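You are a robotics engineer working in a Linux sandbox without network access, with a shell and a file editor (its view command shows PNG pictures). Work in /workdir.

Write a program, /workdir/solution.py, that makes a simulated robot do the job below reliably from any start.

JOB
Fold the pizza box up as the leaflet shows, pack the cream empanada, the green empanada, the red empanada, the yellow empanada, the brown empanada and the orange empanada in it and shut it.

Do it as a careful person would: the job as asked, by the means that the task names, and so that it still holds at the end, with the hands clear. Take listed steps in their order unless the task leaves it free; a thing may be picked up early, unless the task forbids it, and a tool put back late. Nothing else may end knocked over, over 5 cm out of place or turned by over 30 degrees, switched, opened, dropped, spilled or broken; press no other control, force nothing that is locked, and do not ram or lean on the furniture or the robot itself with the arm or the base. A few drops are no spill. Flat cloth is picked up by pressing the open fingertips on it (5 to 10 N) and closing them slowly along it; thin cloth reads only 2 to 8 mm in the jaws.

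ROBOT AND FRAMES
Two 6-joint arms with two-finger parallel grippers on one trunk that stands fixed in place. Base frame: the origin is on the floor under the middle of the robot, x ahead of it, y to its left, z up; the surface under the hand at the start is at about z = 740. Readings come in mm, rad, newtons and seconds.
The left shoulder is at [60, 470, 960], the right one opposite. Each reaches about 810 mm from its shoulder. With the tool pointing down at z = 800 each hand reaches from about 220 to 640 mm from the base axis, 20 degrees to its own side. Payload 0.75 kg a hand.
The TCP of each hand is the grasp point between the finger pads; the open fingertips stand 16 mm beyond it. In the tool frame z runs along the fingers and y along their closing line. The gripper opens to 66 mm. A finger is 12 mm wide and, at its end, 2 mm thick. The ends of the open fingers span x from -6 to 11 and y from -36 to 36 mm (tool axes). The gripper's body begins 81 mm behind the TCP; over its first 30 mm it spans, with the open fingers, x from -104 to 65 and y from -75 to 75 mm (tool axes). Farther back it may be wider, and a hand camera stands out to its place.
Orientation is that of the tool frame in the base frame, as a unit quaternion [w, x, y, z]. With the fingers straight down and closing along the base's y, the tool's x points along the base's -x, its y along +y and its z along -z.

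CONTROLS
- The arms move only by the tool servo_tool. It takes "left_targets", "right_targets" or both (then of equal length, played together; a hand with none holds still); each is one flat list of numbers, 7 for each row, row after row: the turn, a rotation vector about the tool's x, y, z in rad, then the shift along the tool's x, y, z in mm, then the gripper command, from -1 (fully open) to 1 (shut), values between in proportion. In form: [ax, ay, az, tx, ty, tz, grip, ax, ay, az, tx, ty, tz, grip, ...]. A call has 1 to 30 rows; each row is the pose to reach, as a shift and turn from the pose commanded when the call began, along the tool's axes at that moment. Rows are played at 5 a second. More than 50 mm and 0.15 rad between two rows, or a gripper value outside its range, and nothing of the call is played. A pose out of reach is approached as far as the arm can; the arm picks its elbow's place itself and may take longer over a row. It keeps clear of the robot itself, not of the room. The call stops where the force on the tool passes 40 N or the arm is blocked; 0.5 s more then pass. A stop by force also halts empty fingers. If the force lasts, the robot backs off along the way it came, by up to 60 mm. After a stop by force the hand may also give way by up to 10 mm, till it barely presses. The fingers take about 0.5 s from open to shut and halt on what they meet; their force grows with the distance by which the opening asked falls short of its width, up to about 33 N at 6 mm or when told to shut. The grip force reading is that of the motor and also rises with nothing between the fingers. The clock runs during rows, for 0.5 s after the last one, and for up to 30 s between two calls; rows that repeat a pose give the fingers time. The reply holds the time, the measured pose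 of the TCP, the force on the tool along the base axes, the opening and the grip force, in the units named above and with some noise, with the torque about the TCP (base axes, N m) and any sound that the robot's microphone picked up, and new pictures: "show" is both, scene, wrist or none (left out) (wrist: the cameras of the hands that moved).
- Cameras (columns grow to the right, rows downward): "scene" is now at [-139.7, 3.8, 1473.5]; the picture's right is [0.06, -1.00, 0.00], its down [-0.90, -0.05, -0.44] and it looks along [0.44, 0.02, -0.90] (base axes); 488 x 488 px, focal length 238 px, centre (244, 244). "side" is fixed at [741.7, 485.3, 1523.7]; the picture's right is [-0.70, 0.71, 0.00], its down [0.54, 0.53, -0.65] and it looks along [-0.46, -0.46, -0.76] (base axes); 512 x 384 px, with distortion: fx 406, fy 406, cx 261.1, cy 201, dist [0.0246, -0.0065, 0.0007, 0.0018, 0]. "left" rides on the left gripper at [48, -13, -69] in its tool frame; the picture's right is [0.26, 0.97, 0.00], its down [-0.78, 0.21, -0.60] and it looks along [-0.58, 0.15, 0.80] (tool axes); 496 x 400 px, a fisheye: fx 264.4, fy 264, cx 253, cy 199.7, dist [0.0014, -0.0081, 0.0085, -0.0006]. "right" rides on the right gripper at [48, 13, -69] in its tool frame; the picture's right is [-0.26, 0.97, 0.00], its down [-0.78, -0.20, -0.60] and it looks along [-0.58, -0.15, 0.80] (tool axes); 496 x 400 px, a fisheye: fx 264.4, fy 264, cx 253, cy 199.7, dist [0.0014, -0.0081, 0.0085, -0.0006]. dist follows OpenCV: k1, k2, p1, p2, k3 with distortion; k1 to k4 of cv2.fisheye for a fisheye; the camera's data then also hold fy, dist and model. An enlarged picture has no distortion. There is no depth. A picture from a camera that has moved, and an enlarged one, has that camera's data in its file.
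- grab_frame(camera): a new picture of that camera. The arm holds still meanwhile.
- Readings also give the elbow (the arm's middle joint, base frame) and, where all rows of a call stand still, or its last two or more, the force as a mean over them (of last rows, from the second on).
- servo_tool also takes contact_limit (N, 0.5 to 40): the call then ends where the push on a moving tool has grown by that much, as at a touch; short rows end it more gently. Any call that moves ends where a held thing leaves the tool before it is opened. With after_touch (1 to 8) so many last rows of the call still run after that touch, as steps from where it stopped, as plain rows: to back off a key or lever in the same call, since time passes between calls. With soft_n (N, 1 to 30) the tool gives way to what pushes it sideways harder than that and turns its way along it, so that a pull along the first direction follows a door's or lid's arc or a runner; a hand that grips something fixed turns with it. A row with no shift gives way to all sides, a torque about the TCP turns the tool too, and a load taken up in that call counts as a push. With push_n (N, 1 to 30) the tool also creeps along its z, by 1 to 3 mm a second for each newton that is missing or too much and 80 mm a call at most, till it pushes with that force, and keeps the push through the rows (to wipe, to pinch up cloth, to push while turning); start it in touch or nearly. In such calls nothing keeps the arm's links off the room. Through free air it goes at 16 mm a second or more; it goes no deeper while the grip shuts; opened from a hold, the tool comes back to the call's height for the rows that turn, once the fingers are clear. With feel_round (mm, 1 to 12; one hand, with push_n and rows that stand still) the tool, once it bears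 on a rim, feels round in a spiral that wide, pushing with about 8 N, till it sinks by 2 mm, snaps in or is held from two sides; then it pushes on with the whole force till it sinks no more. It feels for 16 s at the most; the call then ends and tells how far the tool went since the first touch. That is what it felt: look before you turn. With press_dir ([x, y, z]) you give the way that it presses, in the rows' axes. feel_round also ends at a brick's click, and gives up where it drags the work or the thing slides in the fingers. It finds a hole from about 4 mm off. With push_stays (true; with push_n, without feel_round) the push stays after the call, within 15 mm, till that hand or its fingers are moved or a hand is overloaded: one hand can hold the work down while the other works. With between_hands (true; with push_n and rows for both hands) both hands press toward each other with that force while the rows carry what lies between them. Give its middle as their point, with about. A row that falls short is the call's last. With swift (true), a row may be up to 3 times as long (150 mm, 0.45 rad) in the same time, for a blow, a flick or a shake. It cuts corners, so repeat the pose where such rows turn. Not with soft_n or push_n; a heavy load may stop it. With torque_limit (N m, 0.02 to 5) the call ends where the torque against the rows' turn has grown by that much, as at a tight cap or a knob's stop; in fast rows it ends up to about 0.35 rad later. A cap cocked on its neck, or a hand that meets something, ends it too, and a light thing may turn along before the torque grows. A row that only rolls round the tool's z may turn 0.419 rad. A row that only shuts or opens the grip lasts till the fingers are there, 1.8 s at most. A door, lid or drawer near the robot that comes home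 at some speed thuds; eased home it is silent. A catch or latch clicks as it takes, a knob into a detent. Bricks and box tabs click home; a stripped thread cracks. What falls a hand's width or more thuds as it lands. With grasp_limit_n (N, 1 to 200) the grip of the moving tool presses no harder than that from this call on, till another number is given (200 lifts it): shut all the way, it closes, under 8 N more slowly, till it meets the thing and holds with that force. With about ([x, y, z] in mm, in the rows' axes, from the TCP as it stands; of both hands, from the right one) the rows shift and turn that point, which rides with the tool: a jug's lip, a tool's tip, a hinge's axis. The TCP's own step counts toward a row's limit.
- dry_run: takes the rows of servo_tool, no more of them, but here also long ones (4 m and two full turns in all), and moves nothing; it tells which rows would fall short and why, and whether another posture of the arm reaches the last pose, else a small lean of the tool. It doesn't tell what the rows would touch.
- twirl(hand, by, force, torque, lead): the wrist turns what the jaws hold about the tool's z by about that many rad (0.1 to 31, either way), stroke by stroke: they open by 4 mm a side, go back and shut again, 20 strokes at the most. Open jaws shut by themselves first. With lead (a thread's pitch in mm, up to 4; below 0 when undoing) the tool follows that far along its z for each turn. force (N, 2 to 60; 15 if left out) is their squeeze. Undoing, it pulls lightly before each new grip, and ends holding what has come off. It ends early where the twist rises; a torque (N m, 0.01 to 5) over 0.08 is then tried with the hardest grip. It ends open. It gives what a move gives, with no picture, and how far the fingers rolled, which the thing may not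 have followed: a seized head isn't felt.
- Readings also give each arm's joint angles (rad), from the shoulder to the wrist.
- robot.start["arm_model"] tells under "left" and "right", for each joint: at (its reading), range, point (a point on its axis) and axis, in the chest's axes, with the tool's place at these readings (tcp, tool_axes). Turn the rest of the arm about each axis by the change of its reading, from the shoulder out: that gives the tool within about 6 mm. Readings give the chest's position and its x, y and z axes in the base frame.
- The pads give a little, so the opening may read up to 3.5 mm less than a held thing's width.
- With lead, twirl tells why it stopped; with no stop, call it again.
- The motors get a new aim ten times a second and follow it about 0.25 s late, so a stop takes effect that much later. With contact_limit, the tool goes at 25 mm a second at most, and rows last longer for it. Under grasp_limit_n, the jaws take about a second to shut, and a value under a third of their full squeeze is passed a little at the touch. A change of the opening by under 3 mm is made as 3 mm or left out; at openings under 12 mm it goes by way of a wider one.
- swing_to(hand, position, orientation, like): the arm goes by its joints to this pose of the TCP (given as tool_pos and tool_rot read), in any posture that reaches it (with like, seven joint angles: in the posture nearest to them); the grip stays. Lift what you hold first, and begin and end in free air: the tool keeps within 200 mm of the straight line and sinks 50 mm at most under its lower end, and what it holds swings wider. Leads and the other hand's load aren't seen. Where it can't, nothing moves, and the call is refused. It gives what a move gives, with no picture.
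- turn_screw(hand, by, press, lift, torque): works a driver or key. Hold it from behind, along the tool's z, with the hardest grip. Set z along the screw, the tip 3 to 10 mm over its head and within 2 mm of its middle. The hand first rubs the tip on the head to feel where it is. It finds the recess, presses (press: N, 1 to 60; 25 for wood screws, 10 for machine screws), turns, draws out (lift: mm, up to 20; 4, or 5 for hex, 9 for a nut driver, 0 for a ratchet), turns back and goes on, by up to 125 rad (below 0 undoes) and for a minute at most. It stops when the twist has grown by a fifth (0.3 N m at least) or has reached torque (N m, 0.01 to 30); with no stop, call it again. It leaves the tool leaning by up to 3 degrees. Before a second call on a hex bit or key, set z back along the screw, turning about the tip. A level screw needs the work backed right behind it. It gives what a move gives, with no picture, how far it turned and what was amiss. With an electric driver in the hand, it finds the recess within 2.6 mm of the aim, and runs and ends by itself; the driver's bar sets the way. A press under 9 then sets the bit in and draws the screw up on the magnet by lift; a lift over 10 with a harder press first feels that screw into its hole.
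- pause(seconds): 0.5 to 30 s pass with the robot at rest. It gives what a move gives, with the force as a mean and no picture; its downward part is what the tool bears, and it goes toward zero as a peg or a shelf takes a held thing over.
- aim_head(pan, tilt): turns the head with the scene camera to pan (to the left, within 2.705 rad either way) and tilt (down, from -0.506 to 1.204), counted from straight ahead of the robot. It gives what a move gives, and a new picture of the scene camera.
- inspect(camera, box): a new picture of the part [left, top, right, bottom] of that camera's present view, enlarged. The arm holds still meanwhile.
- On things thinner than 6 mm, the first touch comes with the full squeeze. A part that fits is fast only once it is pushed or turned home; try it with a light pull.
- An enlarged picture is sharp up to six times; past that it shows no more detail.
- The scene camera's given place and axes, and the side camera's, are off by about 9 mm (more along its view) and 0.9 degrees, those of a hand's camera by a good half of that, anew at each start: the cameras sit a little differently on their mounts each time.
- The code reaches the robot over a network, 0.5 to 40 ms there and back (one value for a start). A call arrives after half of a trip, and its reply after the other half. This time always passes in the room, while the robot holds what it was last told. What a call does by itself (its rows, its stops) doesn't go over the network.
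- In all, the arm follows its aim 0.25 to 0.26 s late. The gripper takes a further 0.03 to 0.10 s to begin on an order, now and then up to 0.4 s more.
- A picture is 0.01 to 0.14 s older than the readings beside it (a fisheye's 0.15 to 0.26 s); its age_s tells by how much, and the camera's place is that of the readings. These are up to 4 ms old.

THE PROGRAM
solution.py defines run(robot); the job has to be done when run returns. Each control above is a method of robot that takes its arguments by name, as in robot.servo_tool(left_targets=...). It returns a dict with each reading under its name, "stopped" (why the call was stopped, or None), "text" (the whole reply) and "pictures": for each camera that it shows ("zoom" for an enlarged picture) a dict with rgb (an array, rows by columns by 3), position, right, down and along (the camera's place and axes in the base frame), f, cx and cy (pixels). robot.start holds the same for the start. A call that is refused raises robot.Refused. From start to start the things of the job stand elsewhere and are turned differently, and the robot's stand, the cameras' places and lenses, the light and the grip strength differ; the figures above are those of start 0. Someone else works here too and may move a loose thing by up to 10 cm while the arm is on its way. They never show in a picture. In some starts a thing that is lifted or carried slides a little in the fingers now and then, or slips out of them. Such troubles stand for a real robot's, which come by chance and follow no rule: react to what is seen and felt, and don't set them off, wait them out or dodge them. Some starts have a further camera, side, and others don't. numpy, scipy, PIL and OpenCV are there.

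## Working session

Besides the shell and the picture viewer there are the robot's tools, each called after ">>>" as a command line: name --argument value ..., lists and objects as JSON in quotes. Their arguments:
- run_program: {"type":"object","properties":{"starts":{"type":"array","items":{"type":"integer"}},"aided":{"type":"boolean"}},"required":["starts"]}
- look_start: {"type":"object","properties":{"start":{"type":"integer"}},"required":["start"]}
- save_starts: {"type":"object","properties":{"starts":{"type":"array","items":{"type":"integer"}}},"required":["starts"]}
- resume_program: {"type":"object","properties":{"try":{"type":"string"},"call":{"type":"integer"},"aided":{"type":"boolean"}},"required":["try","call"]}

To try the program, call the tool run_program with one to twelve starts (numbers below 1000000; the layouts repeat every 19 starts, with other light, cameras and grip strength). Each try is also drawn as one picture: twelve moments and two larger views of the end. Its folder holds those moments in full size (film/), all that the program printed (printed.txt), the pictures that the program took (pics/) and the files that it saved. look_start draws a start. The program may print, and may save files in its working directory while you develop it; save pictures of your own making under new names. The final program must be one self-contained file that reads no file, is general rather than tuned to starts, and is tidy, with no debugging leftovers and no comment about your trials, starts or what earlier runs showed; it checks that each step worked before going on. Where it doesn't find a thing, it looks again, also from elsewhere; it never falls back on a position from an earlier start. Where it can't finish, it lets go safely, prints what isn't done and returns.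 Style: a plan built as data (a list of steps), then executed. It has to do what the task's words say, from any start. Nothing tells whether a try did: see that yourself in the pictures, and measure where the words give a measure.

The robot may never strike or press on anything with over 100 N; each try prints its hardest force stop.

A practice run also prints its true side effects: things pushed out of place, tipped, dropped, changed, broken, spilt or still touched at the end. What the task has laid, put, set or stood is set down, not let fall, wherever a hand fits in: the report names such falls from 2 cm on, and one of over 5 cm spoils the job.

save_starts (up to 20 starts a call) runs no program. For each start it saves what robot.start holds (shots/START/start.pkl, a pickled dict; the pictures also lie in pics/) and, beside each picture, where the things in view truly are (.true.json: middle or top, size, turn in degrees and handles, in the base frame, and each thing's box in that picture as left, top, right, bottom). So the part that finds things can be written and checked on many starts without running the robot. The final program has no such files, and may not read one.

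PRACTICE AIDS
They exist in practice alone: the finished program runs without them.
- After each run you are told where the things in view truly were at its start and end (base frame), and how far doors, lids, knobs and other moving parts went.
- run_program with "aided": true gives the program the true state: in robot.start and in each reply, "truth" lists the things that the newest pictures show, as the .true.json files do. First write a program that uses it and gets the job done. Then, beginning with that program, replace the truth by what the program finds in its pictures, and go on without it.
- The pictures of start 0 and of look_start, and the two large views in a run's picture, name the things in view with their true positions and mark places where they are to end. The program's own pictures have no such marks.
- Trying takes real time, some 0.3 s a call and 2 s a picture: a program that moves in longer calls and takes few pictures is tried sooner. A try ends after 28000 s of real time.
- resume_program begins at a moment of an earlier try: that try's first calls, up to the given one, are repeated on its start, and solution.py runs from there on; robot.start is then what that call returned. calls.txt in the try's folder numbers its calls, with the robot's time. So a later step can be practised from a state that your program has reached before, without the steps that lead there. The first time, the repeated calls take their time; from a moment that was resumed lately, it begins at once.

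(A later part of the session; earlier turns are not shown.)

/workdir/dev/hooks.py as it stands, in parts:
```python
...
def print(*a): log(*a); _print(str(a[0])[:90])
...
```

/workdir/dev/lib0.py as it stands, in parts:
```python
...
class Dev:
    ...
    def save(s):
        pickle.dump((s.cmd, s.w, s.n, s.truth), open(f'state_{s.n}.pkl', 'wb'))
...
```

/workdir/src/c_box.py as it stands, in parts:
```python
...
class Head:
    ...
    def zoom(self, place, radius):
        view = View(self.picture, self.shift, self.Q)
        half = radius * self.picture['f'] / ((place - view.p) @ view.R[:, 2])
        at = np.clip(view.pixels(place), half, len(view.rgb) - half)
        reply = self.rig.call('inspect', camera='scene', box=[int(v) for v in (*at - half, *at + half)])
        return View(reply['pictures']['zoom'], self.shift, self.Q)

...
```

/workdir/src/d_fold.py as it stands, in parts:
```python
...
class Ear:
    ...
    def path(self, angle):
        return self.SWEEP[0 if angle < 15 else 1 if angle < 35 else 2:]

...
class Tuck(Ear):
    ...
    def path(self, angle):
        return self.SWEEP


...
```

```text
truly, at the end (base frame, mm): pizza box middle [360.0, -48.0, 741.0], turned -175.0 degrees; empanada middle [418.0, -95.0, 753.0], turned 95.0 degrees; pizza box inside top [360.0, -50.0, 743.0], turned -175.0 degrees; empanada middle [313.0, -101.0, 753.0], turned 91.0 degrees; empanada middle [364.0, -98.0, 753.0], turned 94.0 degrees; empanada middle [406.0, -1.0, 753.0], turned 90.0 degrees; empanada middle [357.0, -5.0, 753.0], turned 98.0 degrees; empanada middle [307.0, -11.0, 753.0], turned 113.0 degrees; baking sheet middle [587.0, 239.0, 744.0], turned -162.0 degrees; pizza box wall top middle [351.0, 55.0, 790.0], turned to 80.2 degrees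 (shut 90.0, open 0.0); pizza box front wall middle [351.0, 58.0, 766.0], turned to 89.5 degrees (shut 90.0, open 0.0); pizza box inner wall middle [351.0, 51.0, 767.0], turned to 99.0 degrees (shut 90.0, open 0.0); pizza box left front ear middle [423.0, 61.0, 766.0], turned to 89.6 degrees (shut 90.0, open 0.0); pizza box right front ear middle [279.0, 49.0, 766.0], turned to 89.6 degrees (shut 90.0, open 0.0); pizza box lid flap middle [352.0, 47.0, 763.0], turned to 85.2 degrees (shut 90.0, open 0.0)
truly, parts that move: pizza box right front ear turns from 90 (shut) to 0 (open) degrees: -0 at the start, -26 to 150.1 on the way, 89.6 at the end; pizza box right side turns from 90 (shut) to 0 (open) degrees: -0 at the start, -0.1 to 145.2 on the way, 89.5 at the end; pizza box front wall turns from 90 (shut) to 0 (open) degrees: -0 at the start, -6.5 to 90.6 on the way, 89.5 at the end; pizza box wall top turns from 90 (shut) to 0 (open) degrees: 0 at the start, -0.1 to 82 on the way, 80.2 at the end; pizza box inner wall turns from 90 (shut) to 0 (open) degrees: 0 at the start, 0 to 130.7 on the way, 99 at the end; pizza box right back ear turns from 90 (shut) to 0 (open) degrees: -0 at the start, -24.9 to 172 on the way, 89.6 at the end; pizza box left front ear turns from 90 (shut) to 0 (open) degrees: -0 at the start, -31.1 to 130.5 on the way, 89.6 at the end; pizza box right lid wing turns from 90 (shut) to 0 (open) degrees: 0 at the start, 0 to 154.7 on the way, 90.7 at the end

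start 177: the program ran to its end; ended at 1718 s after 1139 calls; force stops 0; side effects: none; picture: runs/163_start177/film.png
truly, at the start (base frame, mm): pizza box middle [321.0, -353.0, 741.0], turned -152.0 degrees; empanada middle [517.0, 99.0, 754.0], turned 46.0 degrees; pizza box inside top [322.0, -355.0, 743.0], turned -152.0 degrees; empanada middle [444.0, 34.0, 754.0], turned 36.0 degrees; empanada middle [466.0, 158.0, 754.0], turned 39.0 degrees; empanada middle [392.0, 92.0, 754.0], turned 49.0 degrees; empanada middle [414.0, 216.0, 754.0], turned 47.0 degrees; empanada middle [340.0, 150.0, 754.0], turned 38.0 degrees; pizza box left front ear middle [369.0, -177.0, 741.0], turned to -0.0 degrees (shut 90.0, open 0.0); baking sheet middle [430.0, 124.0, 744.0], turned 42.0 degrees; pizza box front wall middle [260.0, -238.0, 741.0], turned to -0.0 degrees (shut 90.0, open 0.0); pizza box left side middle [432.0, -294.0, 741.0], turned to 0.0 degrees (shut 90.0, open 0.0); pizza box wall top middle [247.0, -214.0, 741.0], turned to 0.0 degrees (shut 90.0, open 0.0); pizza box inner wall middle [234.0, -191.0, 741.0], turned to 0.0 degrees (shut 90.0, open 0.0); pizza box right front ear middle [148.0, -296.0, 741.0], turned to -0.0 degrees (shut 90.0, open 0.0); pizza box left back ear middle [494.0, -409.0, 741.0], turned to 0.0 degrees (shut 90.0, open 0.0)
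truly, at the end (base frame, mm): pizza box middle [323.0, -155.0, 741.0], turned -173.0 degrees; empanada middle [375.0, -193.0, 753.0], turned -76.0 degrees; pizza box inside top [323.0, -157.0, 743.0], turned -173.0 degrees; empanada middle [280.0, -209.0, 753.0], turned 98.0 degrees; empanada middle [329.0, -203.0, 753.0], turned 97.0 degrees; empanada middle [373.0, -107.0, 753.0], turned -87.0 degrees; empanada middle [322.0, -112.0, 753.0], turned 99.0 degrees; empanada middle [270.0, -121.0, 753.0], turned 100.0 degrees; right succulent trough middle [485.0, 535.0, 798.0], turned -90.0 degrees; baking sheet middle [430.0, 124.0, 744.0], turned 42.0 degrees
truly, parts that move: pizza box left front ear turns from 90 (shut) to 0 (open) degrees: -0 at the start, -74.3 to 138.7 on the way, 89.6 at the end; pizza box front wall turns from 90 (shut) to 0 (open) degrees: -0 at the start, -5.8 to 90.9 on the way, 89.4 at the end; pizza box left side turns from 90 (shut) to 0 (open) degrees: 0 at the start, -0.1 to 159.7 on the way, 89.7 at the end; pizza box wall top turns from 90 (shut) to 0 (open) degrees: 0 at the start, -0.1 to 84 on the way, 83.6 at the end; pizza box inner wall turns from 90 (shut) to 0 (open) degrees: 0 at the start, 0 to 132 on the way, 95.6 at the end; pizza box right front ear turns from 90 (shut) to 0 (open) degrees: -0 at the start, -30.9 to 143.8 on the way, 89.6 at the end; pizza box left back ear turns from 90 (shut) to 0 (open) degrees: 0 at the start, -74.2 to 164 on the way, 89.4 at the end; pizza box right lid wing turns from 90 (shut) to 0 (open) degrees: 0 at the start, 0 to 159.2 on the way, 92.6 at the end

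start 179: the program ran to its end; ended at 2023 s after 1339 calls; force stops 1, the hardest at 40 N; side effects: none; picture: runs/163_start179/film.png
truly, at the start (base frame, mm): pizza box middle [410.0, -341.0, 742.0], turned 173.0 degrees; empanada middle [356.0, 41.0, 756.0], turned -160.0 degrees; pizza box inside top [410.0, -343.0, 743.0], turned 173.0 degrees; empanada middle [451.0, 69.0, 755.0], turned -170.0 degrees; empanada middle [378.0, -34.0, 756.0], turned -167.0 degrees; empanada middle [473.0, -6.0, 756.0], turned -157.0 degrees; empanada middle [400.0, -109.0, 757.0], turned -159.0 degrees; empanada middle [494.0, -81.0, 757.0], turned -168.0 degrees; baking sheet middle [425.0, -19.0, 746.0], turned -164.0 degrees; pizza box right side middle [285.0, -326.0, 742.0], turned to 0.0 degrees (shut 90.0, open 0.0); pizza box right front ear middle [301.0, -195.0, 742.0], turned to -0.0 degrees (shut 90.0, open 0.0); pizza box inner wall middle [432.0, -157.0, 742.0], turned to -0.0 degrees (shut 90.0, open 0.0); pizza box front wall middle [426.0, -211.0, 742.0], turned to 0.0 degrees (shut 90.0, open 0.0); pizza box right back ear middle [270.0, -456.0, 741.0], turned to 0.0 degrees (shut 90.0, open 0.0); pizza box wall top middle [429.0, -184.0, 742.0], turned to -0.0 degrees (shut 90.0, open 0.0); pizza box back wall middle [395.0, -471.0, 742.0], turned to 0.0 degrees (shut 90.0, open 0.0)
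truly, at the end (base frame, mm): pizza box middle [323.0, -247.0, 741.0], turned -179.0 degrees; empanada middle [373.0, -298.0, 753.0], turned -89.0 degrees; pizza box inside top [323.0, -249.0, 743.0], turned -179.0 degrees; empanada middle [274.0, -297.0, 753.0], turned -97.0 degrees; empanada middle [324.0, -298.0, 753.0], turned 91.0 degrees; empanada middle [372.0, -205.0, 753.0], turned -88.0 degrees; empanada middle [322.0, -212.0, 753.0], turned -87.0 degrees; empanada middle [272.0, -209.0, 753.0], turned -88.0 degrees; right succulent trough middle [585.0, 485.0, 798.0], turned -90.0 degrees; pizza box back wall middle [325.0, -355.0, 766.0], turned to 87.1 degrees (shut 90.0, open 0.0); pizza box right back ear middle [250.0, -352.0, 766.0], turned to 89.4 degrees (shut 90.0, open 0.0); pizza box left back ear middle [399.0, -349.0, 765.0], turned to 89.5 degrees (shut 90.0, open 0.0); pizza box lid middle [323.0, -255.0, 796.0], turned to 89.2 degrees (shut 90.0, open 0.0)
truly, parts that move: pizza box right side turns from 90 (shut) to 0 (open) degrees: 0 at the start, -0.1 to 150.3 on the way, 88.8 at the end; pizza box right front ear turns from 90 (shut) to 0 (open) degrees: -0 at the start, -36.1 to 123.2 on the way, 89.6 at the end; pizza box inner wall turns from 90 (shut) to 0 (open) degrees: -0 at the start, -0 to 135.6 on the way, 99.6 at the end; pizza box front wall turns from 90 (shut) to 0 (open) degrees: 0 at the start, -5.6 to 90.6 on the way, 89.5 at the end; pizza box right back ear turns from 90 (shut) to 0 (open) degrees: 0 at the start, -36.5 to 172 on the way, 89.4 at the end; pizza box wall top turns from 90 (shut) to 0 (open) degrees: -0 at the start, -0.2 to 82 on the way, 79.4 at the end; pizza box back wall turns from 90 (shut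) to 0 (open) degrees: 0 at the start, -1.5 to 90.5 on the way, 87.1 at the end; pizza box left side turns from 90 (shut) to 0 (open) degrees: -0 at the start, -0 to 159.9 on the way, 90.9 at the end

start 181: the program ran to its end; ended at 1834 s after 1181 calls; force stops 0; side effects: none; picture: runs/163_start181/film.png
truly, at the start (base frame, mm): pizza box middle [332.0, -224.0, 741.0], turned 157.0 degrees; empanada middle [414.0, 202.0, 754.0], turned -164.0 degrees; pizza box inside top [331.0, -225.0, 743.0], turned 157.0 degrees; empanada middle [510.0, 223.0, 754.0], turned -174.0 degrees; empanada middle [430.0, 126.0, 754.0], turned -171.0 degrees; empanada middle [526.0, 146.0, 754.0], turned -161.0 degrees; empanada middle [446.0, 50.0, 754.0], turned -163.0 degrees; empanada middle [542.0, 70.0, 754.0], turned -172.0 degrees; pizza box front wall middle [384.0, -104.0, 741.0], turned to -0.0 degrees (shut 90.0, open 0.0); pizza box wall top middle [395.0, -78.0, 741.0], turned to 0.0 degrees (shut 90.0, open 0.0); pizza box inner wall middle [405.0, -54.0, 741.0], turned to 0.0 degrees (shut 90.0, open 0.0); pizza box left front ear middle [500.0, -152.0, 741.0], turned to -0.0 degrees (shut 90.0, open 0.0); pizza box left side middle [447.0, -273.0, 741.0], turned to 0.0 degrees (shut 90.0, open 0.0); pizza box right front ear middle [269.0, -52.0, 741.0], turned to -0.0 degrees (shut 90.0, open 0.0); pizza box right side middle [217.0, -174.0, 741.0], turned to 0.0 degrees (shut 90.0, open 0.0); baking sheet middle [478.0, 138.0, 744.0], turned -168.0 degrees
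truly, at the end (base frame, mm): pizza box middle [331.0, -114.0, 741.0], turned 178.0 degrees; empanada middle [379.0, -170.0, 753.0], turned 92.0 degrees; pizza box inside top [331.0, -116.0, 743.0], turned 178.0 degrees; empanada middle [283.0, -167.0, 753.0], turned 89.0 degrees; empanada middle [329.0, -170.0, 754.0], turned -96.0 degrees; empanada middle [385.0, -76.0, 753.0], turned 89.0 degrees; empanada middle [331.0, -72.0, 753.0], turned 87.0 degrees; empanada middle [285.0, -74.0, 753.0], turned 90.0 degrees; right succulent trough middle [485.0, 635.0, 798.0], turned -90.0 degrees; baking sheet middle [482.0, 148.0, 744.0], turned -171.0 degrees
truly, parts that move: pizza box front wall turns from 90 (shut) to 0 (open) degrees: -0 at the start, -5.8 to 92.2 on the way, 89.5 at the end; pizza box wall top turns from 90 (shut) to 0 (open) degrees: 0 at the start, -0.2 to 82.9 on the way, 82.5 at the end; pizza box inner wall turns from 90 (shut) to 0 (open) degrees: 0 at the start, -0.1 to 127.2 on the way, 96.9 at the end; pizza box left front ear turns from 90 (shut) to 0 (open) degrees: -0 at the start, -29.2 to 133.5 on the way, 89.6 at the end; pizza box left side turns from 90 (shut) to 0 (open) degrees: 0 at the start, 0 to 148.6 on the way, 89.6 at the end; pizza box right front ear turns from 90 (shut) to 0 (open) degrees: -0 at the start, -71.3 to 145.2 on the way, 89.6 at the end; pizza box right side turns from 90 (shut) to 0 (open) degrees: 0 at the start, -0.1 to 159.5 on the way, 89.6 at the end; pizza box back wall turns from 90 (shut) to 0 (open) degrees: -0 at the start, -6.7 to 90.6 on the way, 87.5 at the end

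start 183: the program ran to its end; ended at 1695 s after 1096 calls; force stops 0; side effects: none; picture: runs/163_start183/film.png
truly, at the start (base frame, mm): pizza box middle [453.0, -266.0, 741.0], turned 166.0 degrees; empanada middle [552.0, 11.0, 754.0], turned -8.0 degrees; pizza box inside top [453.0, -268.0, 743.0], turned 166.0 degrees; empanada middle [455.0, 31.0, 754.0], turned -18.0 degrees; empanada middle [568.0, 88.0, 754.0], turned -15.0 degrees; empanada middle [471.0, 108.0, 754.0], turned -5.0 degrees; empanada middle [584.0, 164.0, 754.0], turned -7.0 degrees; empanada middle [487.0, 184.0, 754.0], turned -16.0 degrees; pizza box right front ear middle [363.0, -108.0, 741.0], turned to -0.0 degrees (shut 90.0, open 0.0); pizza box right side middle [331.0, -236.0, 741.0], turned to 0.0 degrees (shut 90.0, open 0.0); pizza box front wall middle [485.0, -139.0, 741.0], turned to -0.0 degrees (shut 90.0, open 0.0); pizza box wall top middle [491.0, -113.0, 741.0], turned to 0.0 degrees (shut 90.0, open 0.0); pizza box inner wall middle [498.0, -87.0, 741.0], turned to 0.0 degrees (shut 90.0, open 0.0); baking sheet middle [519.0, 96.0, 744.0], turned -12.0 degrees; pizza box right back ear middle [300.0, -362.0, 741.0], turned to 0.0 degrees (shut 90.0, open 0.0); pizza box back wall middle [422.0, -393.0, 741.0], turned to -0.0 degrees (shut 90.0, open 0.0)
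truly, at the end (base frame, mm): pizza box middle [316.0, -147.0, 741.0], turned -172.0 degrees; empanada middle [371.0, -188.0, 753.0], turned -74.0 degrees; pizza box inside top [316.0, -149.0, 743.0], turned -172.0 degrees; empanada middle [275.0, -197.0, 753.0], turned 78.0 degrees; empanada middle [324.0, -196.0, 753.0], turned -81.0 degrees; empanada middle [361.0, -99.0, 753.0], turned -82.0 degrees; empanada middle [312.0, -108.0, 753.0], turned -81.0 degrees; empanada middle [259.0, -110.0, 753.0], turned 97.0 degrees; right succulent trough middle [635.0, 585.0, 798.0], turned -90.0 degrees
truly, parts that move: pizza box right front ear turns from 90 (shut) to 0 (open) degrees: -0 at the start, -30.4 to 139 on the way, 89.6 at the end; pizza box right side turns from 90 (shut) to 0 (open) degrees: 0 at the start, -0.1 to 148.7 on the way, 89.5 at the end; pizza box front wall turns from 90 (shut) to 0 (open) degrees: -0 at the start, -6.7 to 90.6 on the way, 89.5 at the end; pizza box wall top turns from 90 (shut) to 0 (open) degrees: 0 at the start, -0.1 to 81.2 on the way, 80.5 at the end; pizza box inner wall turns from 90 (shut) to 0 (open) degrees: 0 at the start, 0 to 132.6 on the way, 98.5 at the end; pizza box right back ear turns from 90 (shut) to 0 (open) degrees: 0 at the start, -30.5 to 172 on the way, 89.8 at the end; pizza box back wall turns from 90 (shut) to 0 (open) degrees: -0 at the start, -0 to 90.6 on the way, 87.5 at the end; pizza box left front ear turns from 90 (shut) to 0 (open) degrees: -0 at the start, -27 to 136.4 on the way, 89.6 at the end

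start 184: the program ran to its end; ended at 2014 s after 1311 calls; force stops 1, the hardest at 40 N; side effects: none; picture: runs/163_start184/film.png
truly, at the start (base frame, mm): pizza box middle [342.0, -364.0, 741.0], turned 163.0 degrees; empanada middle [469.0, 148.0, 754.0], turned 176.0 degrees; pizza box inside top [342.0, -365.0, 743.0], turned 163.0 degrees; empanada middle [566.0, 135.0, 754.0], turned 166.0 degrees; empanada middle [458.0, 71.0, 754.0], turned 169.0 degrees; empanada middle [556.0, 57.0, 754.0], turned 179.0 degrees; empanada middle [447.0, -6.0, 754.0], turned 177.0 degrees; empanada middle [545.0, -20.0, 754.0], turned 168.0 degrees; pizza box front wall middle [380.0, -238.0, 741.0], turned to -0.0 degrees (shut 90.0, open 0.0); pizza box wall top middle [388.0, -212.0, 741.0], turned to 0.0 degrees (shut 90.0, open 0.0); pizza box inner wall middle [395.0, -186.0, 741.0], turned to 0.0 degrees (shut 90.0, open 0.0); pizza box right front ear middle [260.0, -201.0, 741.0], turned to -0.0 degrees (shut 90.0, open 0.0); pizza box left front ear middle [500.0, -273.0, 741.0], turned to -0.0 degrees (shut 90.0, open 0.0); pizza box right side middle [222.0, -327.0, 741.0], turned to 0.0 degrees (shut 90.0, open 0.0); pizza box left side middle [462.0, -400.0, 741.0], turned to 0.0 degrees (shut 90.0, open 0.0); baking sheet middle [507.0, 66.0, 744.0], turned 172.0 degrees
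truly, at the end (base frame, mm): pizza box middle [324.0, -186.0, 741.0], turned -176.0 degrees; empanada middle [379.0, -238.0, 753.0], turned 95.0 degrees; pizza box inside top [324.0, -188.0, 743.0], turned -176.0 degrees; empanada middle [278.0, -241.0, 753.0], turned 94.0 degrees; empanada middle [327.0, -237.0, 753.0], turned 95.0 degrees; empanada middle [378.0, -144.0, 753.0], turned 95.0 degrees; empanada middle [328.0, -144.0, 753.0], turned -85.0 degrees; empanada middle [278.0, -154.0, 753.0], turned 103.0 degrees; right succulent trough middle [485.0, 535.0, 798.0], turned -90.0 degrees; pizza box right back ear middle [258.0, -295.0, 766.0], turned to 89.5 degrees (shut 90.0, open 0.0); pizza box back wall middle [332.0, -294.0, 766.0], turned to 87.5 degrees (shut 90.0, open 0.0); pizza box leaflet middle [633.0, -415.0, 873.0], turned -101.0 degrees; pizza box left back ear middle [406.0, -284.0, 765.0], turned to 89.4 degrees (shut 90.0, open 0.0)
truly, parts that move: pizza box front wall turns from 90 (shut) to 0 (open) degrees: -0 at the start, -6.2 to 91.2 on the way, 89.4 at the end; pizza box wall top turns from 90 (shut) to 0 (open) degrees: 0 at the start, -0.2 to 84.9 on the way, 84.4 at the end; pizza box inner wall turns from 90 (shut) to 0 (open) degrees: 0 at the start, 0 to 130.1 on the way, 94.8 at the end; pizza box right front ear turns from 90 (shut) to 0 (open) degrees: -0 at the start, -19.3 to 146.7 on the way, 89.6 at the end; pizza box left front ear turns from 90 (shut) to 0 (open) degrees: -0 at the start, -29.6 to 139.1 on the way, 89.6 at the end; pizza box right side turns from 90 (shut) to 0 (open) degrees: 0 at the start, -0.1 to 144 on the way, 88.9 at the end; pizza box left side turns from 90 (shut) to 0 (open) degrees: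 0 at the start, -0.1 to 148.7 on the way, 90 at the end; pizza box lid turns from 90 (shut) to 0 (open) degrees: 0 at the start, -3.8 to 94.4 on the way, 94.4 at the end

start 185: the program ran to its end; ended at 1897 s after 1282 calls; force stops 0; side effects: none; picture: runs/163_start185/film.png
truly, at the start (base frame, mm): pizza box middle [379.0, -256.0, 742.0], turned 167.0 degrees; empanada middle [325.0, 106.0, 756.0], turned -159.0 degrees; pizza box inside top [379.0, -258.0, 743.0], turned 167.0 degrees; empanada middle [419.0, 134.0, 755.0], turned -169.0 degrees; empanada middle [347.0, 31.0, 757.0], turned -166.0 degrees; empanada middle [442.0, 59.0, 756.0], turned -156.0 degrees; empanada middle [370.0, -44.0, 757.0], turned -158.0 degrees; empanada middle [464.0, -16.0, 757.0], turned -167.0 degrees; pizza box front wall middle [409.0, -129.0, 742.0], turned to 0.0 degrees (shut 90.0, open 0.0); pizza box right side middle [257.0, -227.0, 742.0], turned to 0.0 degrees (shut 90.0, open 0.0); baking sheet middle [394.0, 46.0, 746.0], turned -163.0 degrees; pizza box wall top middle [416.0, -102.0, 742.0], turned to -0.0 degrees (shut 90.0, open 0.0); pizza box right front ear middle [288.0, -98.0, 742.0], turned to -0.0 degrees (shut 90.0, open 0.0); pizza box inner wall middle [422.0, -76.0, 742.0], turned to -0.0 degrees (shut 90.0, open 0.0); pizza box left side middle [502.0, -285.0, 742.0], turned to -0.0 degrees (shut 90.0, open 0.0); pizza box back wall middle [349.0, -383.0, 742.0], turned to 0.0 degrees (shut 90.0, open 0.0)
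truly, at the end (base frame, mm): pizza box middle [342.0, -224.0, 741.0], turned -175.0 degrees; empanada middle [392.0, -269.0, 753.0], turned -84.0 degrees; pizza box inside top [342.0, -225.0, 743.0], turned -175.0 degrees; empanada middle [294.0, -280.0, 753.0], turned -103.0 degrees; empanada middle [343.0, -267.0, 753.0], turned 96.0 degrees; empanada middle [384.0, -174.0, 753.0], turned -84.0 degrees; empanada middle [337.0, -177.0, 753.0], turned -84.0 degrees; empanada middle [287.0, -184.0, 753.0], turned -86.0 degrees; right succulent trough middle [585.0, 535.0, 798.0], turned -90.0 degrees; pizza box right back ear middle [276.0, -333.0, 766.0], turned to 89.5 degrees (shut 90.0, open 0.0); pizza box back wall middle [351.0, -331.0, 766.0], turned to 87.5 degrees (shut 90.0, open 0.0); pizza box left back ear middle [425.0, -321.0, 766.0], turned to 89.4 degrees (shut 90.0, open 0.0)
truly, parts that move: pizza box front wall turns from 90 (shut) to 0 (open) degrees: 0 at the start, -2.7 to 90.6 on the way, 89.5 at the end; pizza box right side turns from 90 (shut) to 0 (open) degrees: 0 at the start, -0.1 to 144.5 on the way, 89.6 at the end; pizza box wall top turns from 90 (shut) to 0 (open) degrees: -0 at the start, -0.8 to 83.3 on the way, 82.8 at the end; pizza box right front ear turns from 90 (shut) to 0 (open) degrees: -0 at the start, -23.8 to 144.6 on the way, 89.6 at the end; pizza box inner wall turns from 90 (shut) to 0 (open) degrees: -0 at the start, -0 to 132.1 on the way, 97 at the end; pizza box left side turns from 90 (shut) to 0 (open) degrees: -0 at the start, -0 to 146.7 on the way, 89.5 at the end; pizza box back wall turns from 90 (shut) to 0 (open) degrees: 0 at the start, -4.3 to 90.5 on the way, 87.5 at the end; pizza box left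 front ear turns from 90 (shut) to 0 (open) degrees: -0 at the start, -27.9 to 137.2 on the way, 89.6 at the end

start 186: the program ran to its end; ended at 1764 s after 1120 calls; force stops 0; side effects: none; picture: runs/163_start186/film.png
truly, at the start (base frame, mm): pizza box middle [461.0, -187.0, 741.0], turned 173.0 degrees; empanada middle [414.0, 131.0, 754.0], turned -107.0 degrees; pizza box inside top [461.0, -189.0, 743.0], turned 173.0 degrees; empanada middle [449.0, 224.0, 754.0], turned -117.0 degrees; empanada middle [487.0, 104.0, 754.0], turned -114.0 degrees; empanada middle [522.0, 196.0, 754.0], turned -104.0 degrees; empanada middle [560.0, 76.0, 754.0], turned -106.0 degrees; empanada middle [595.0, 169.0, 754.0], turned -115.0 degrees; pizza box right front ear middle [352.0, -41.0, 741.0], turned to -0.0 degrees (shut 90.0, open 0.0); baking sheet middle [503.0, 151.0, 744.0], turned -111.0 degrees; pizza box right side middle [337.0, -173.0, 741.0], turned to 0.0 degrees (shut 90.0, open 0.0); pizza box front wall middle [476.0, -57.0, 741.0], turned to -0.0 degrees (shut 90.0, open 0.0); pizza box wall top middle [479.0, -30.0, 741.0], turned to 0.0 degrees (shut 90.0, open 0.0); pizza box inner wall middle [482.0, -3.0, 741.0], turned to 0.0 degrees (shut 90.0, open 0.0); pizza box right back ear middle [322.0, -302.0, 741.0], turned to 0.0 degrees (shut 90.0, open 0.0); pizza box back wall middle [447.0, -317.0, 741.0], turned to -0.0 degrees (shut 90.0, open 0.0)
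truly, at the end (base frame, mm): pizza box middle [350.0, -73.0, 741.0], turned -174.0 degrees; empanada middle [410.0, -122.0, 753.0], turned 96.0 degrees; pizza box inside top [350.0, -75.0, 743.0], turned -174.0 degrees; empanada middle [306.0, -125.0, 753.0], turned 99.0 degrees; empanada middle [359.0, -128.0, 753.0], turned -85.0 degrees; empanada middle [396.0, -25.0, 753.0], turned -83.0 degrees; empanada middle [347.0, -39.0, 753.0], turned -96.0 degrees; empanada middle [297.0, -44.0, 753.0], turned -97.0 degrees; baking sheet middle [503.0, 151.0, 744.0], turned -111.0 degrees; right succulent trough middle [585.0, 635.0, 798.0], turned -90.0 degrees; pizza box wall top middle [339.0, 29.0, 790.0], turned to 78.4 degrees (shut 90.0, open 0.0); pizza box front wall middle [339.0, 33.0, 766.0], turned to 89.5 degrees (shut 90.0, open 0.0)
truly, parts that move: pizza box right front ear turns from 90 (shut) to 0 (open) degrees: -0 at the start, -63.5 to 146.2 on the way, 89.6 at the end; pizza box right side turns from 90 (shut) to 0 (open) degrees: 0 at the start, -0.1 to 157.8 on the way, 91 at the end; pizza box front wall turns from 90 (shut) to 0 (open) degrees: -0 at the start, -1.3 to 90.5 on the way, 89.5 at the end; pizza box wall top turns from 90 (shut) to 0 (open) degrees: 0 at the start, -0.2 to 79.7 on the way, 78.4 at the end; pizza box inner wall turns from 90 (shut) to 0 (open) degrees: 0 at the start, 0 to 137.9 on the way, 100.6 at the end; pizza box right back ear turns from 90 (shut) to 0 (open) degrees: 0 at the start, -63.9 to 172 on the way, 89.5 at the end; pizza box back wall turns from 90 (shut) to 0 (open) degrees: -0 at the start, -2.6 to 90.6 on the way, 87.5 at the end; pizza box lid flap turns from 90 (shut) to 0 (open) degrees: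 0 at the start, 0 to 111.4 on the way, 85.4 at the end

start 188: the program ran to its end; ended at 1693 s after 1091 calls; force stops 0; side effects: none; picture: runs/163_start188/film.png
truly, at the start (base frame, mm): pizza box middle [407.0, -245.0, 741.0], turned 175.0 degrees; empanada middle [455.0, 90.0, 754.0], turned -120.0 degrees; pizza box inside top [407.0, -247.0, 743.0], turned 175.0 degrees; empanada middle [510.0, 172.0, 754.0], turned -130.0 degrees; empanada middle [520.0, 47.0, 754.0], turned -127.0 degrees; empanada middle [575.0, 129.0, 754.0], turned -117.0 degrees; empanada middle [584.0, 3.0, 754.0], turned -119.0 degrees; empanada middle [639.0, 85.0, 754.0], turned -128.0 degrees; pizza box front wall middle [419.0, -115.0, 741.0], turned to -0.0 degrees (shut 90.0, open 0.0); pizza box right side middle [282.0, -234.0, 741.0], turned to 0.0 degrees (shut 90.0, open 0.0); pizza box wall top middle [421.0, -88.0, 741.0], turned to 0.0 degrees (shut 90.0, open 0.0); pizza box right front ear middle [294.0, -102.0, 741.0], turned to -0.0 degrees (shut 90.0, open 0.0); pizza box inner wall middle [423.0, -61.0, 741.0], turned to 0.0 degrees (shut 90.0, open 0.0); pizza box left side middle [532.0, -257.0, 741.0], turned to 0.0 degrees (shut 90.0, open 0.0); pizza box left front ear middle [544.0, -125.0, 741.0], turned to -0.0 degrees (shut 90.0, open 0.0); pizza box back wall middle [395.0, -376.0, 741.0], turned to -0.0 degrees (shut 90.0, open 0.0)
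truly, at the end (base frame, mm): pizza box middle [331.0, -74.0, 741.0], turned -176.0 degrees; empanada middle [387.0, -122.0, 753.0], turned -85.0 degrees; pizza box inside top [331.0, -75.0, 743.0], turned -176.0 degrees; empanada middle [287.0, -127.0, 753.0], turned -86.0 degrees; empanada middle [336.0, -121.0, 753.0], turned -90.0 degrees; empanada middle [382.0, -30.0, 753.0], turned -100.0 degrees; empanada middle [331.0, -31.0, 753.0], turned -88.0 degrees; empanada middle [280.0, -33.0, 753.0], turned 107.0 degrees; right succulent trough middle [635.0, 535.0, 798.0], turned -90.0 degrees; pizza box wall top middle [324.0, 30.0, 790.0], turned to 83.1 degrees (shut 90.0, open 0.0)
truly, parts that move: pizza box front wall turns from 90 (shut) to 0 (open) degrees: -0 at the start, -6.4 to 90.6 on the way, 89.4 at the end; pizza box right side turns from 90 (shut) to 0 (open) degrees: 0 at the start, -0.1 to 141.6 on the way, 89.6 at the end; pizza box wall top turns from 90 (shut) to 0 (open) degrees: 0 at the start, -0.1 to 84.4 on the way, 83.1 at the end; pizza box right front ear turns from 90 (shut) to 0 (open) degrees: -0 at the start, -16.8 to 141.7 on the way, 89.6 at the end; pizza box inner wall turns from 90 (shut) to 0 (open) degrees: 0 at the start, 0 to 134 on the way, 96 at the end; pizza box left side turns from 90 (shut) to 0 (open) degrees: 0 at the start, -0.1 to 144.4 on the way, 89.6 at the end; pizza box left front ear turns from 90 (shut) to 0 (open) degrees: -0 at the start, -18.1 to 137.3 on the way, 89.6 at the end; pizza box back wall turns from 90 (shut) to 0 (open) degrees: -0 at the start, -0.1 to 90.7 on the way, 87.5 at the end
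```

```bash
cd /workdir; tail -n 3 runs/163_*/printed.txt | grep -v "^$" | grep -v "==>"; ls runs/163_start179/film | tail -4; python3 -c "
from PIL import Image
import glob
print(Image.open('runs/163_start179/film.png').size)
for f in sorted(glob.glob('runs/163_start179/film/*'))[-3:]: print(f,Image.open(f).size)"; ls runs/163_start179/pics | sort -n | tail -6
```

```text
08_1313s.png
09_1615s.png
10_1802s.png
11_2023s.png
(1280, 1000)
runs/163_start179/film/09_1615s.png (640, 400)
runs/163_start179/film/10_1802s.png (640, 400)
runs/163_start179/film/11_2023s.png (640, 400)
1398_zoom.json
1398_zoom.png
1406_zoom.json
1406_zoom.png
1407_zoom.json
1407_zoom.png
```

View /workdir/runs/163_start179/film.png

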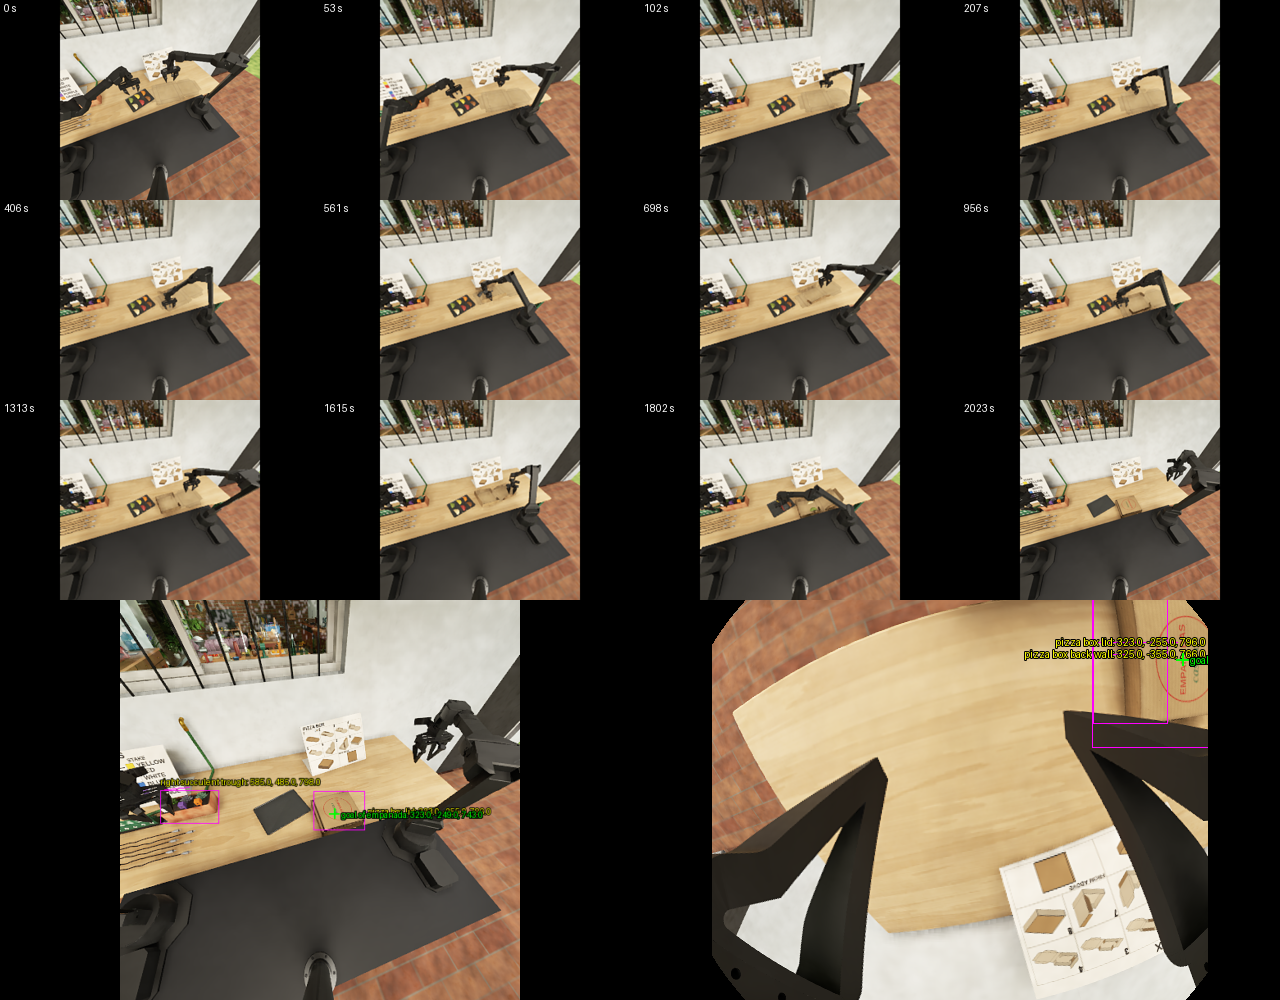

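```bash
cd /workdir; cat > dev/last.py <<'EOF'
import sys,glob,os
from PIL import Image,ImageDraw
S=380; rs=sorted(glob.glob('/workdir/runs/%s_*'%sys.argv[1])); M=Image.new('RGB',(4*S,S*((len(rs)+3)//4)))
for i,r in enumerate(rs):
    f=max(glob.glob(r+'/pics/*zoom.png'),key=lambda f:int(os.path.basename(f).split('_')[0]))
    im=Image.open(f).convert('RGB').resize((S,S)); ImageDraw.Draw(im).text((4,4),r.split('start')[-1],fill=(255,0,255)); M.paste(im,(i%4*S,i//4*S))
M.save('/workdir/tmp/m.png')
EOF
python3 dev/last.py 163
```

```text
(no output)
```

View /workdir/tmp/m.png

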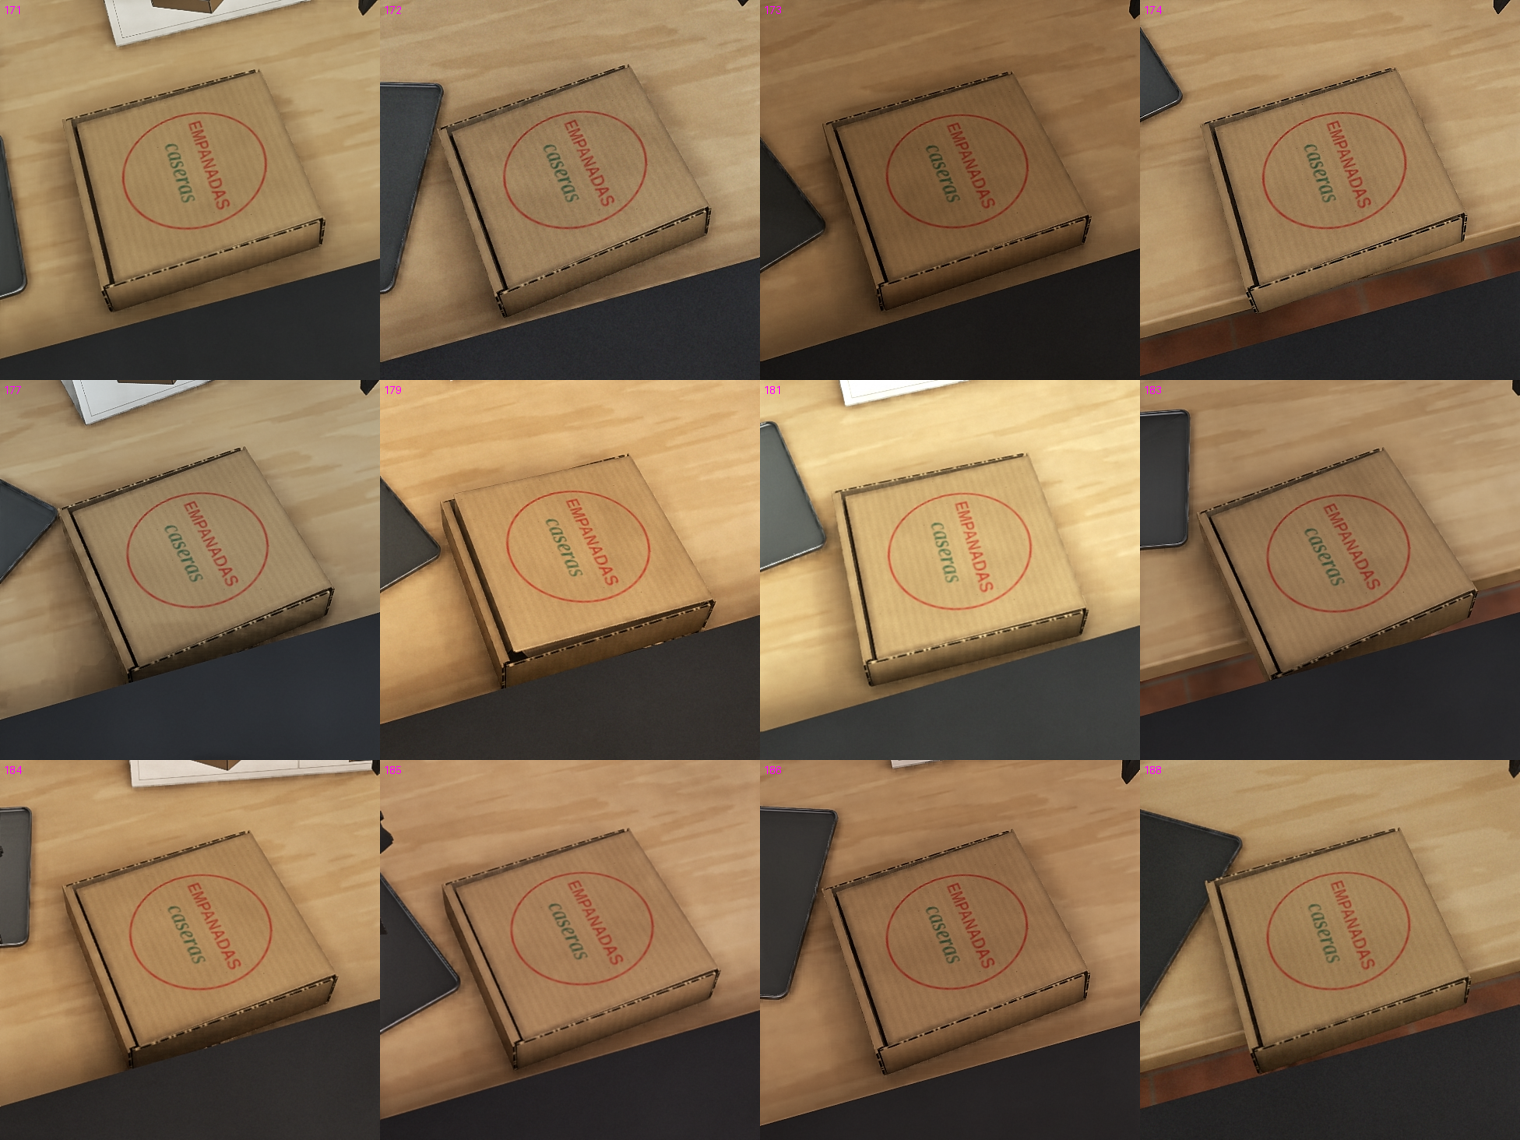

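```bash
cd /workdir; tail -n 62 runs/163_start179/calls.txt | cut -c1-150; ls runs/163_start179/pics/*.png | xargs -n1 basename | sort -n | tail -16 | tr '\n' ' '; cat dev/m.py
```

```text
1278 1923.5 s servo_tool
1279 1925.8 s swing_to
1280 1926.5 s servo_tool
1281 1926.5 s inspect
1282 1926.7 s inspect
1283 1927.9 s inspect
1284 1928.1 s inspect
1285 1929.4 s inspect
1286 1929.6 s inspect
1287 1931.6 s inspect
1288 1931.9 s inspect
1289 1934.7 s inspect
1290 1935.0 s inspect
1291 1936.0 s inspect
1292 1936.3 s inspect
1293 1938.2 s inspect
1294 1938.4 s inspect
1295 1940.0 s inspect
1296 1941.8 s swing_to
1297 1942.5 s servo_tool
1298 1942.5 s inspect
1299 1946.2 s pause
1300 1946.2 s grab_frame
1301 1949.8 s swing_to
1302 1950.5 s servo_tool
1303 1950.5 s inspect
1304 1952.9 s pause
1305 1952.9 s grab_frame
1306 1956.7 s servo_tool
1307 1961.7 s servo_tool
1308 1968.2 s servo_tool
1309 1968.9 s servo_tool
1310 1972.8 s servo_tool
1311 1972.8 s inspect
1312 1976.3 s servo_tool
1313 1976.3 s inspect
1314 1980.4 s servo_tool
1315 1983.9 s servo_tool
1316 1983.9 s inspect
1317 1987.4 s servo_tool
1318 1988.3 s servo_tool
1319 1989.2 s servo_tool
1320 1989.2 s inspect
1321 1995.0 s servo_tool
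1322 1995.0 s inspect
1323 1998.5 s servo_tool
1324 1998.5 s inspect
1325 2002.2 s servo_tool
1326 2002.2 s inspect
1327 2005.5 s servo_tool
1328 2005.5 s inspect
1329 2008.6 s servo_tool
1330 2008.6 s inspect
1331 2013.0 s servo_tool
1332 2015.5 s servo_tool
1333 2016.6 s servo_tool
1334 2018.3 s swing_to
1335 2019.0 s servo_tool
1336 2020.4 s swing_to
1337 2021.1 s servo_tool
1338 2021.1 s inspect
1339 2023.2 s inspect
1362_zoom.png 1365_zoom.png 1367_left.png 1370_zoom.png 1372_right.png 1378_zoom.png 1380_zoom.png 1383_zoom.png 1387_zoom.png 1389_zoom.png 1392_zoom.png 1394_zoom.png 1396_zoom.png 1398_zoom.png 1406_zoom.png 1407_zoom.png #!/usr/bin/env python3
"""m.py RUN [cols] name name ... -> tmp/m.png montage"""
import sys,glob,os,numpy as np
from PIL import Image,ImageDraw
a=sys.argv[1:]
run=sorted(glob.glob(f'/workdir/runs/{a[0]}*'))[-1] if a[0]!='last' else sorted(glob.glob('/workdir/runs/*'))[-1]
cols=int(a[1]); S=int(a[2]); fs=[]
allp=sorted(glob.glob(f'{run}/pics/*.png'),key=lambda f:int(os.path.basename(f).split('_')[0]))
mine=dict(reversed(list(zip(allp[::-1],open(run+'/pics.txt').read().split()[::-1])))) if os.path.exists(run+'/pics.txt') else {}
for n in a[3:]:
    if mine and n.replace('-','').isdigit(): lo,hi=int(n.split('-')[0]),int(n.split('-')[-1]); fs+=[f for f in mine if lo<=int(mine[f].split('_')[0])<=hi]; continue
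    if ':' in n:
        k,lo,hi=n.split(':'); fs+=[f for f in allp if k in os.path.basename(f)][int(lo) if lo else None:int(hi) if hi else None]; continue
    fs+=sorted(glob.glob(f'{run}/pics/{n}*.png')) or sorted(glob.glob(f'{run}/{n}'))
rows=(len(fs)+cols-1)//cols
M=Image.new('RGB',(cols*S,rows*S))
for i,f in enumerate(fs):
    im=Image.open(f).convert('RGB'); k=S/max(im.size); im=im.resize((int(im.width*k),int(im.height*k)),Image.LANCZOS)
    ImageDraw.Draw(im).text((3,3),mine.get(f,os.path.basename(f)[:-4]),fill=(255,0,255))
    M.paste(im,((i%cols)*S,(i//cols)*S))
M.save('/workdir/tmp/m.png'); print(run,len(fs))
```

```bash
cd /workdir; python3 dev/m.py 163_start179 4 370 1378 1383 1387 1389 1392 1394 1398 1406
```

```text
/workdir/runs/163_start179 8
```

View /workdir/tmp/m.png

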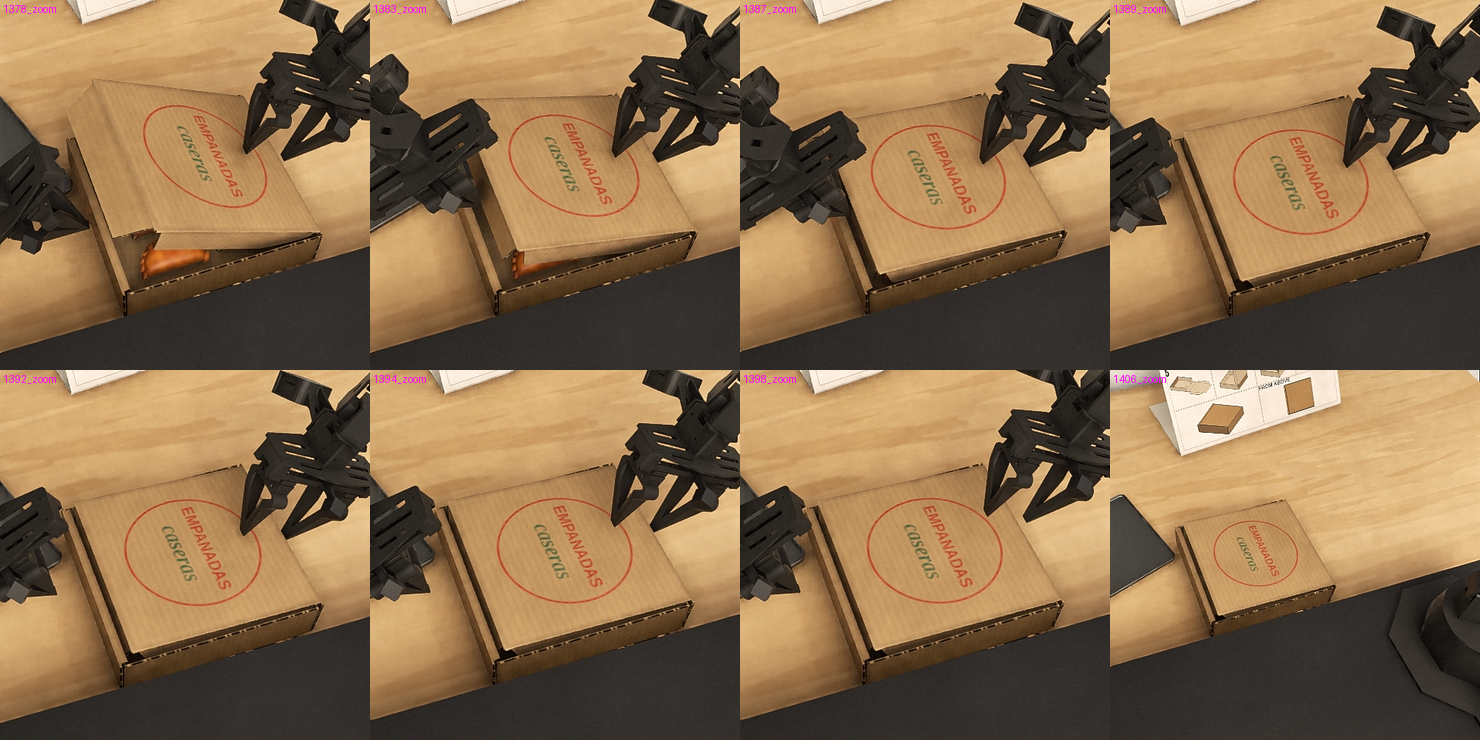

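```bash
cd /workdir; for f in runs/16[01]_*/log.txt; do grep "measure back .* lid .* flap" $f | tail -2 | sed -E 's/.*measure //' | tr '\n' '|'; echo; done | cut -c1-100
```

```text
back 89/87 lid 91/94 flap 88/85|back 89/88 lid 92/? flap 88/85|
back 90/87 lid 92/94 flap 65/85 BAD|back 89/88 lid 92/? flap 64/85 BAD|
back 90/88 lid 93/94 flap 74/85 BAD|back 90/88 lid 93/? flap 90/85|
back 90/88 lid 91/94 flap 69/85 BAD|back 89/88 lid 92/? flap 68/85 BAD|
back 89/88 lid 92/94 flap 60/85 BAD|back 90/88 lid 91/? flap 61/85 BAD|
back 90/88 lid 93/94 flap 74/85 BAD|back 90/88 lid 93/? flap 91/85|
back 90/88 lid 92/94 flap 65/85 BAD|back 89/88 lid 92/? flap 65/85 BAD|
back 90/88 lid 92/94 flap 90/86|back 90/88 lid 92/? flap 91/84|
back 13/17 lid 20/14 flap 28/18 BAD|
back 92/88 lid 97/94 flap 61/85 BAD|back 90/88 lid 96/? flap 69/85 BAD|
back 90/88 lid 92/94 flap 67/85 BAD|back 89/88 lid 92/? flap 86/85|
back 92/? lid 89/? flap 66/?|back 92/? lid 89/? flap 66/?|
back 90/88 lid 92/94 flap 89/85|back 88/88 lid 93/? flap 88/85|
back 90/88 lid 92/94 flap 86/85|back 89/88 lid 92/? flap 86/85|
back 90/87 lid 92/94 flap 74/85 BAD|back 88/88 lid 93/? flap 88/85|
back 88/88 lid 94/? flap 99/85 BAD|back 88/88 lid 95/? flap 70/85 BAD|
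back 89/88 lid 92/94 flap 63/85 BAD|back 88/88 lid 92/? flap 63/85 BAD|
back 89/88 lid 92/94 flap 72/85 BAD|back 88/88 lid 93/? flap 67/85 BAD|
back 91/87 lid 85/88 flap 93/90|back 92/88 lid 91/? flap 76/86 BAD|
back 91/88 lid 92/94 flap 95/85 BAD|back 92/88 lid 90/? flap 95/85 BAD|
back 92/87 lid 93/94 flap 107/86 BAD|back 92/88 lid 91/? flap 107/84 BAD|
back 90/88 lid 92/94 flap 53/85 BAD|back 89/88 lid 92/? flap 71/85 BAD|
back 90/88 lid 91/? flap 67/86 BAD|back 89/88 lid 92/? flap 66/85 BAD|
back 92/88 lid 92/94 flap 92/85 BAD|back 92/88 lid 91/? flap 76/85 BAD|
```

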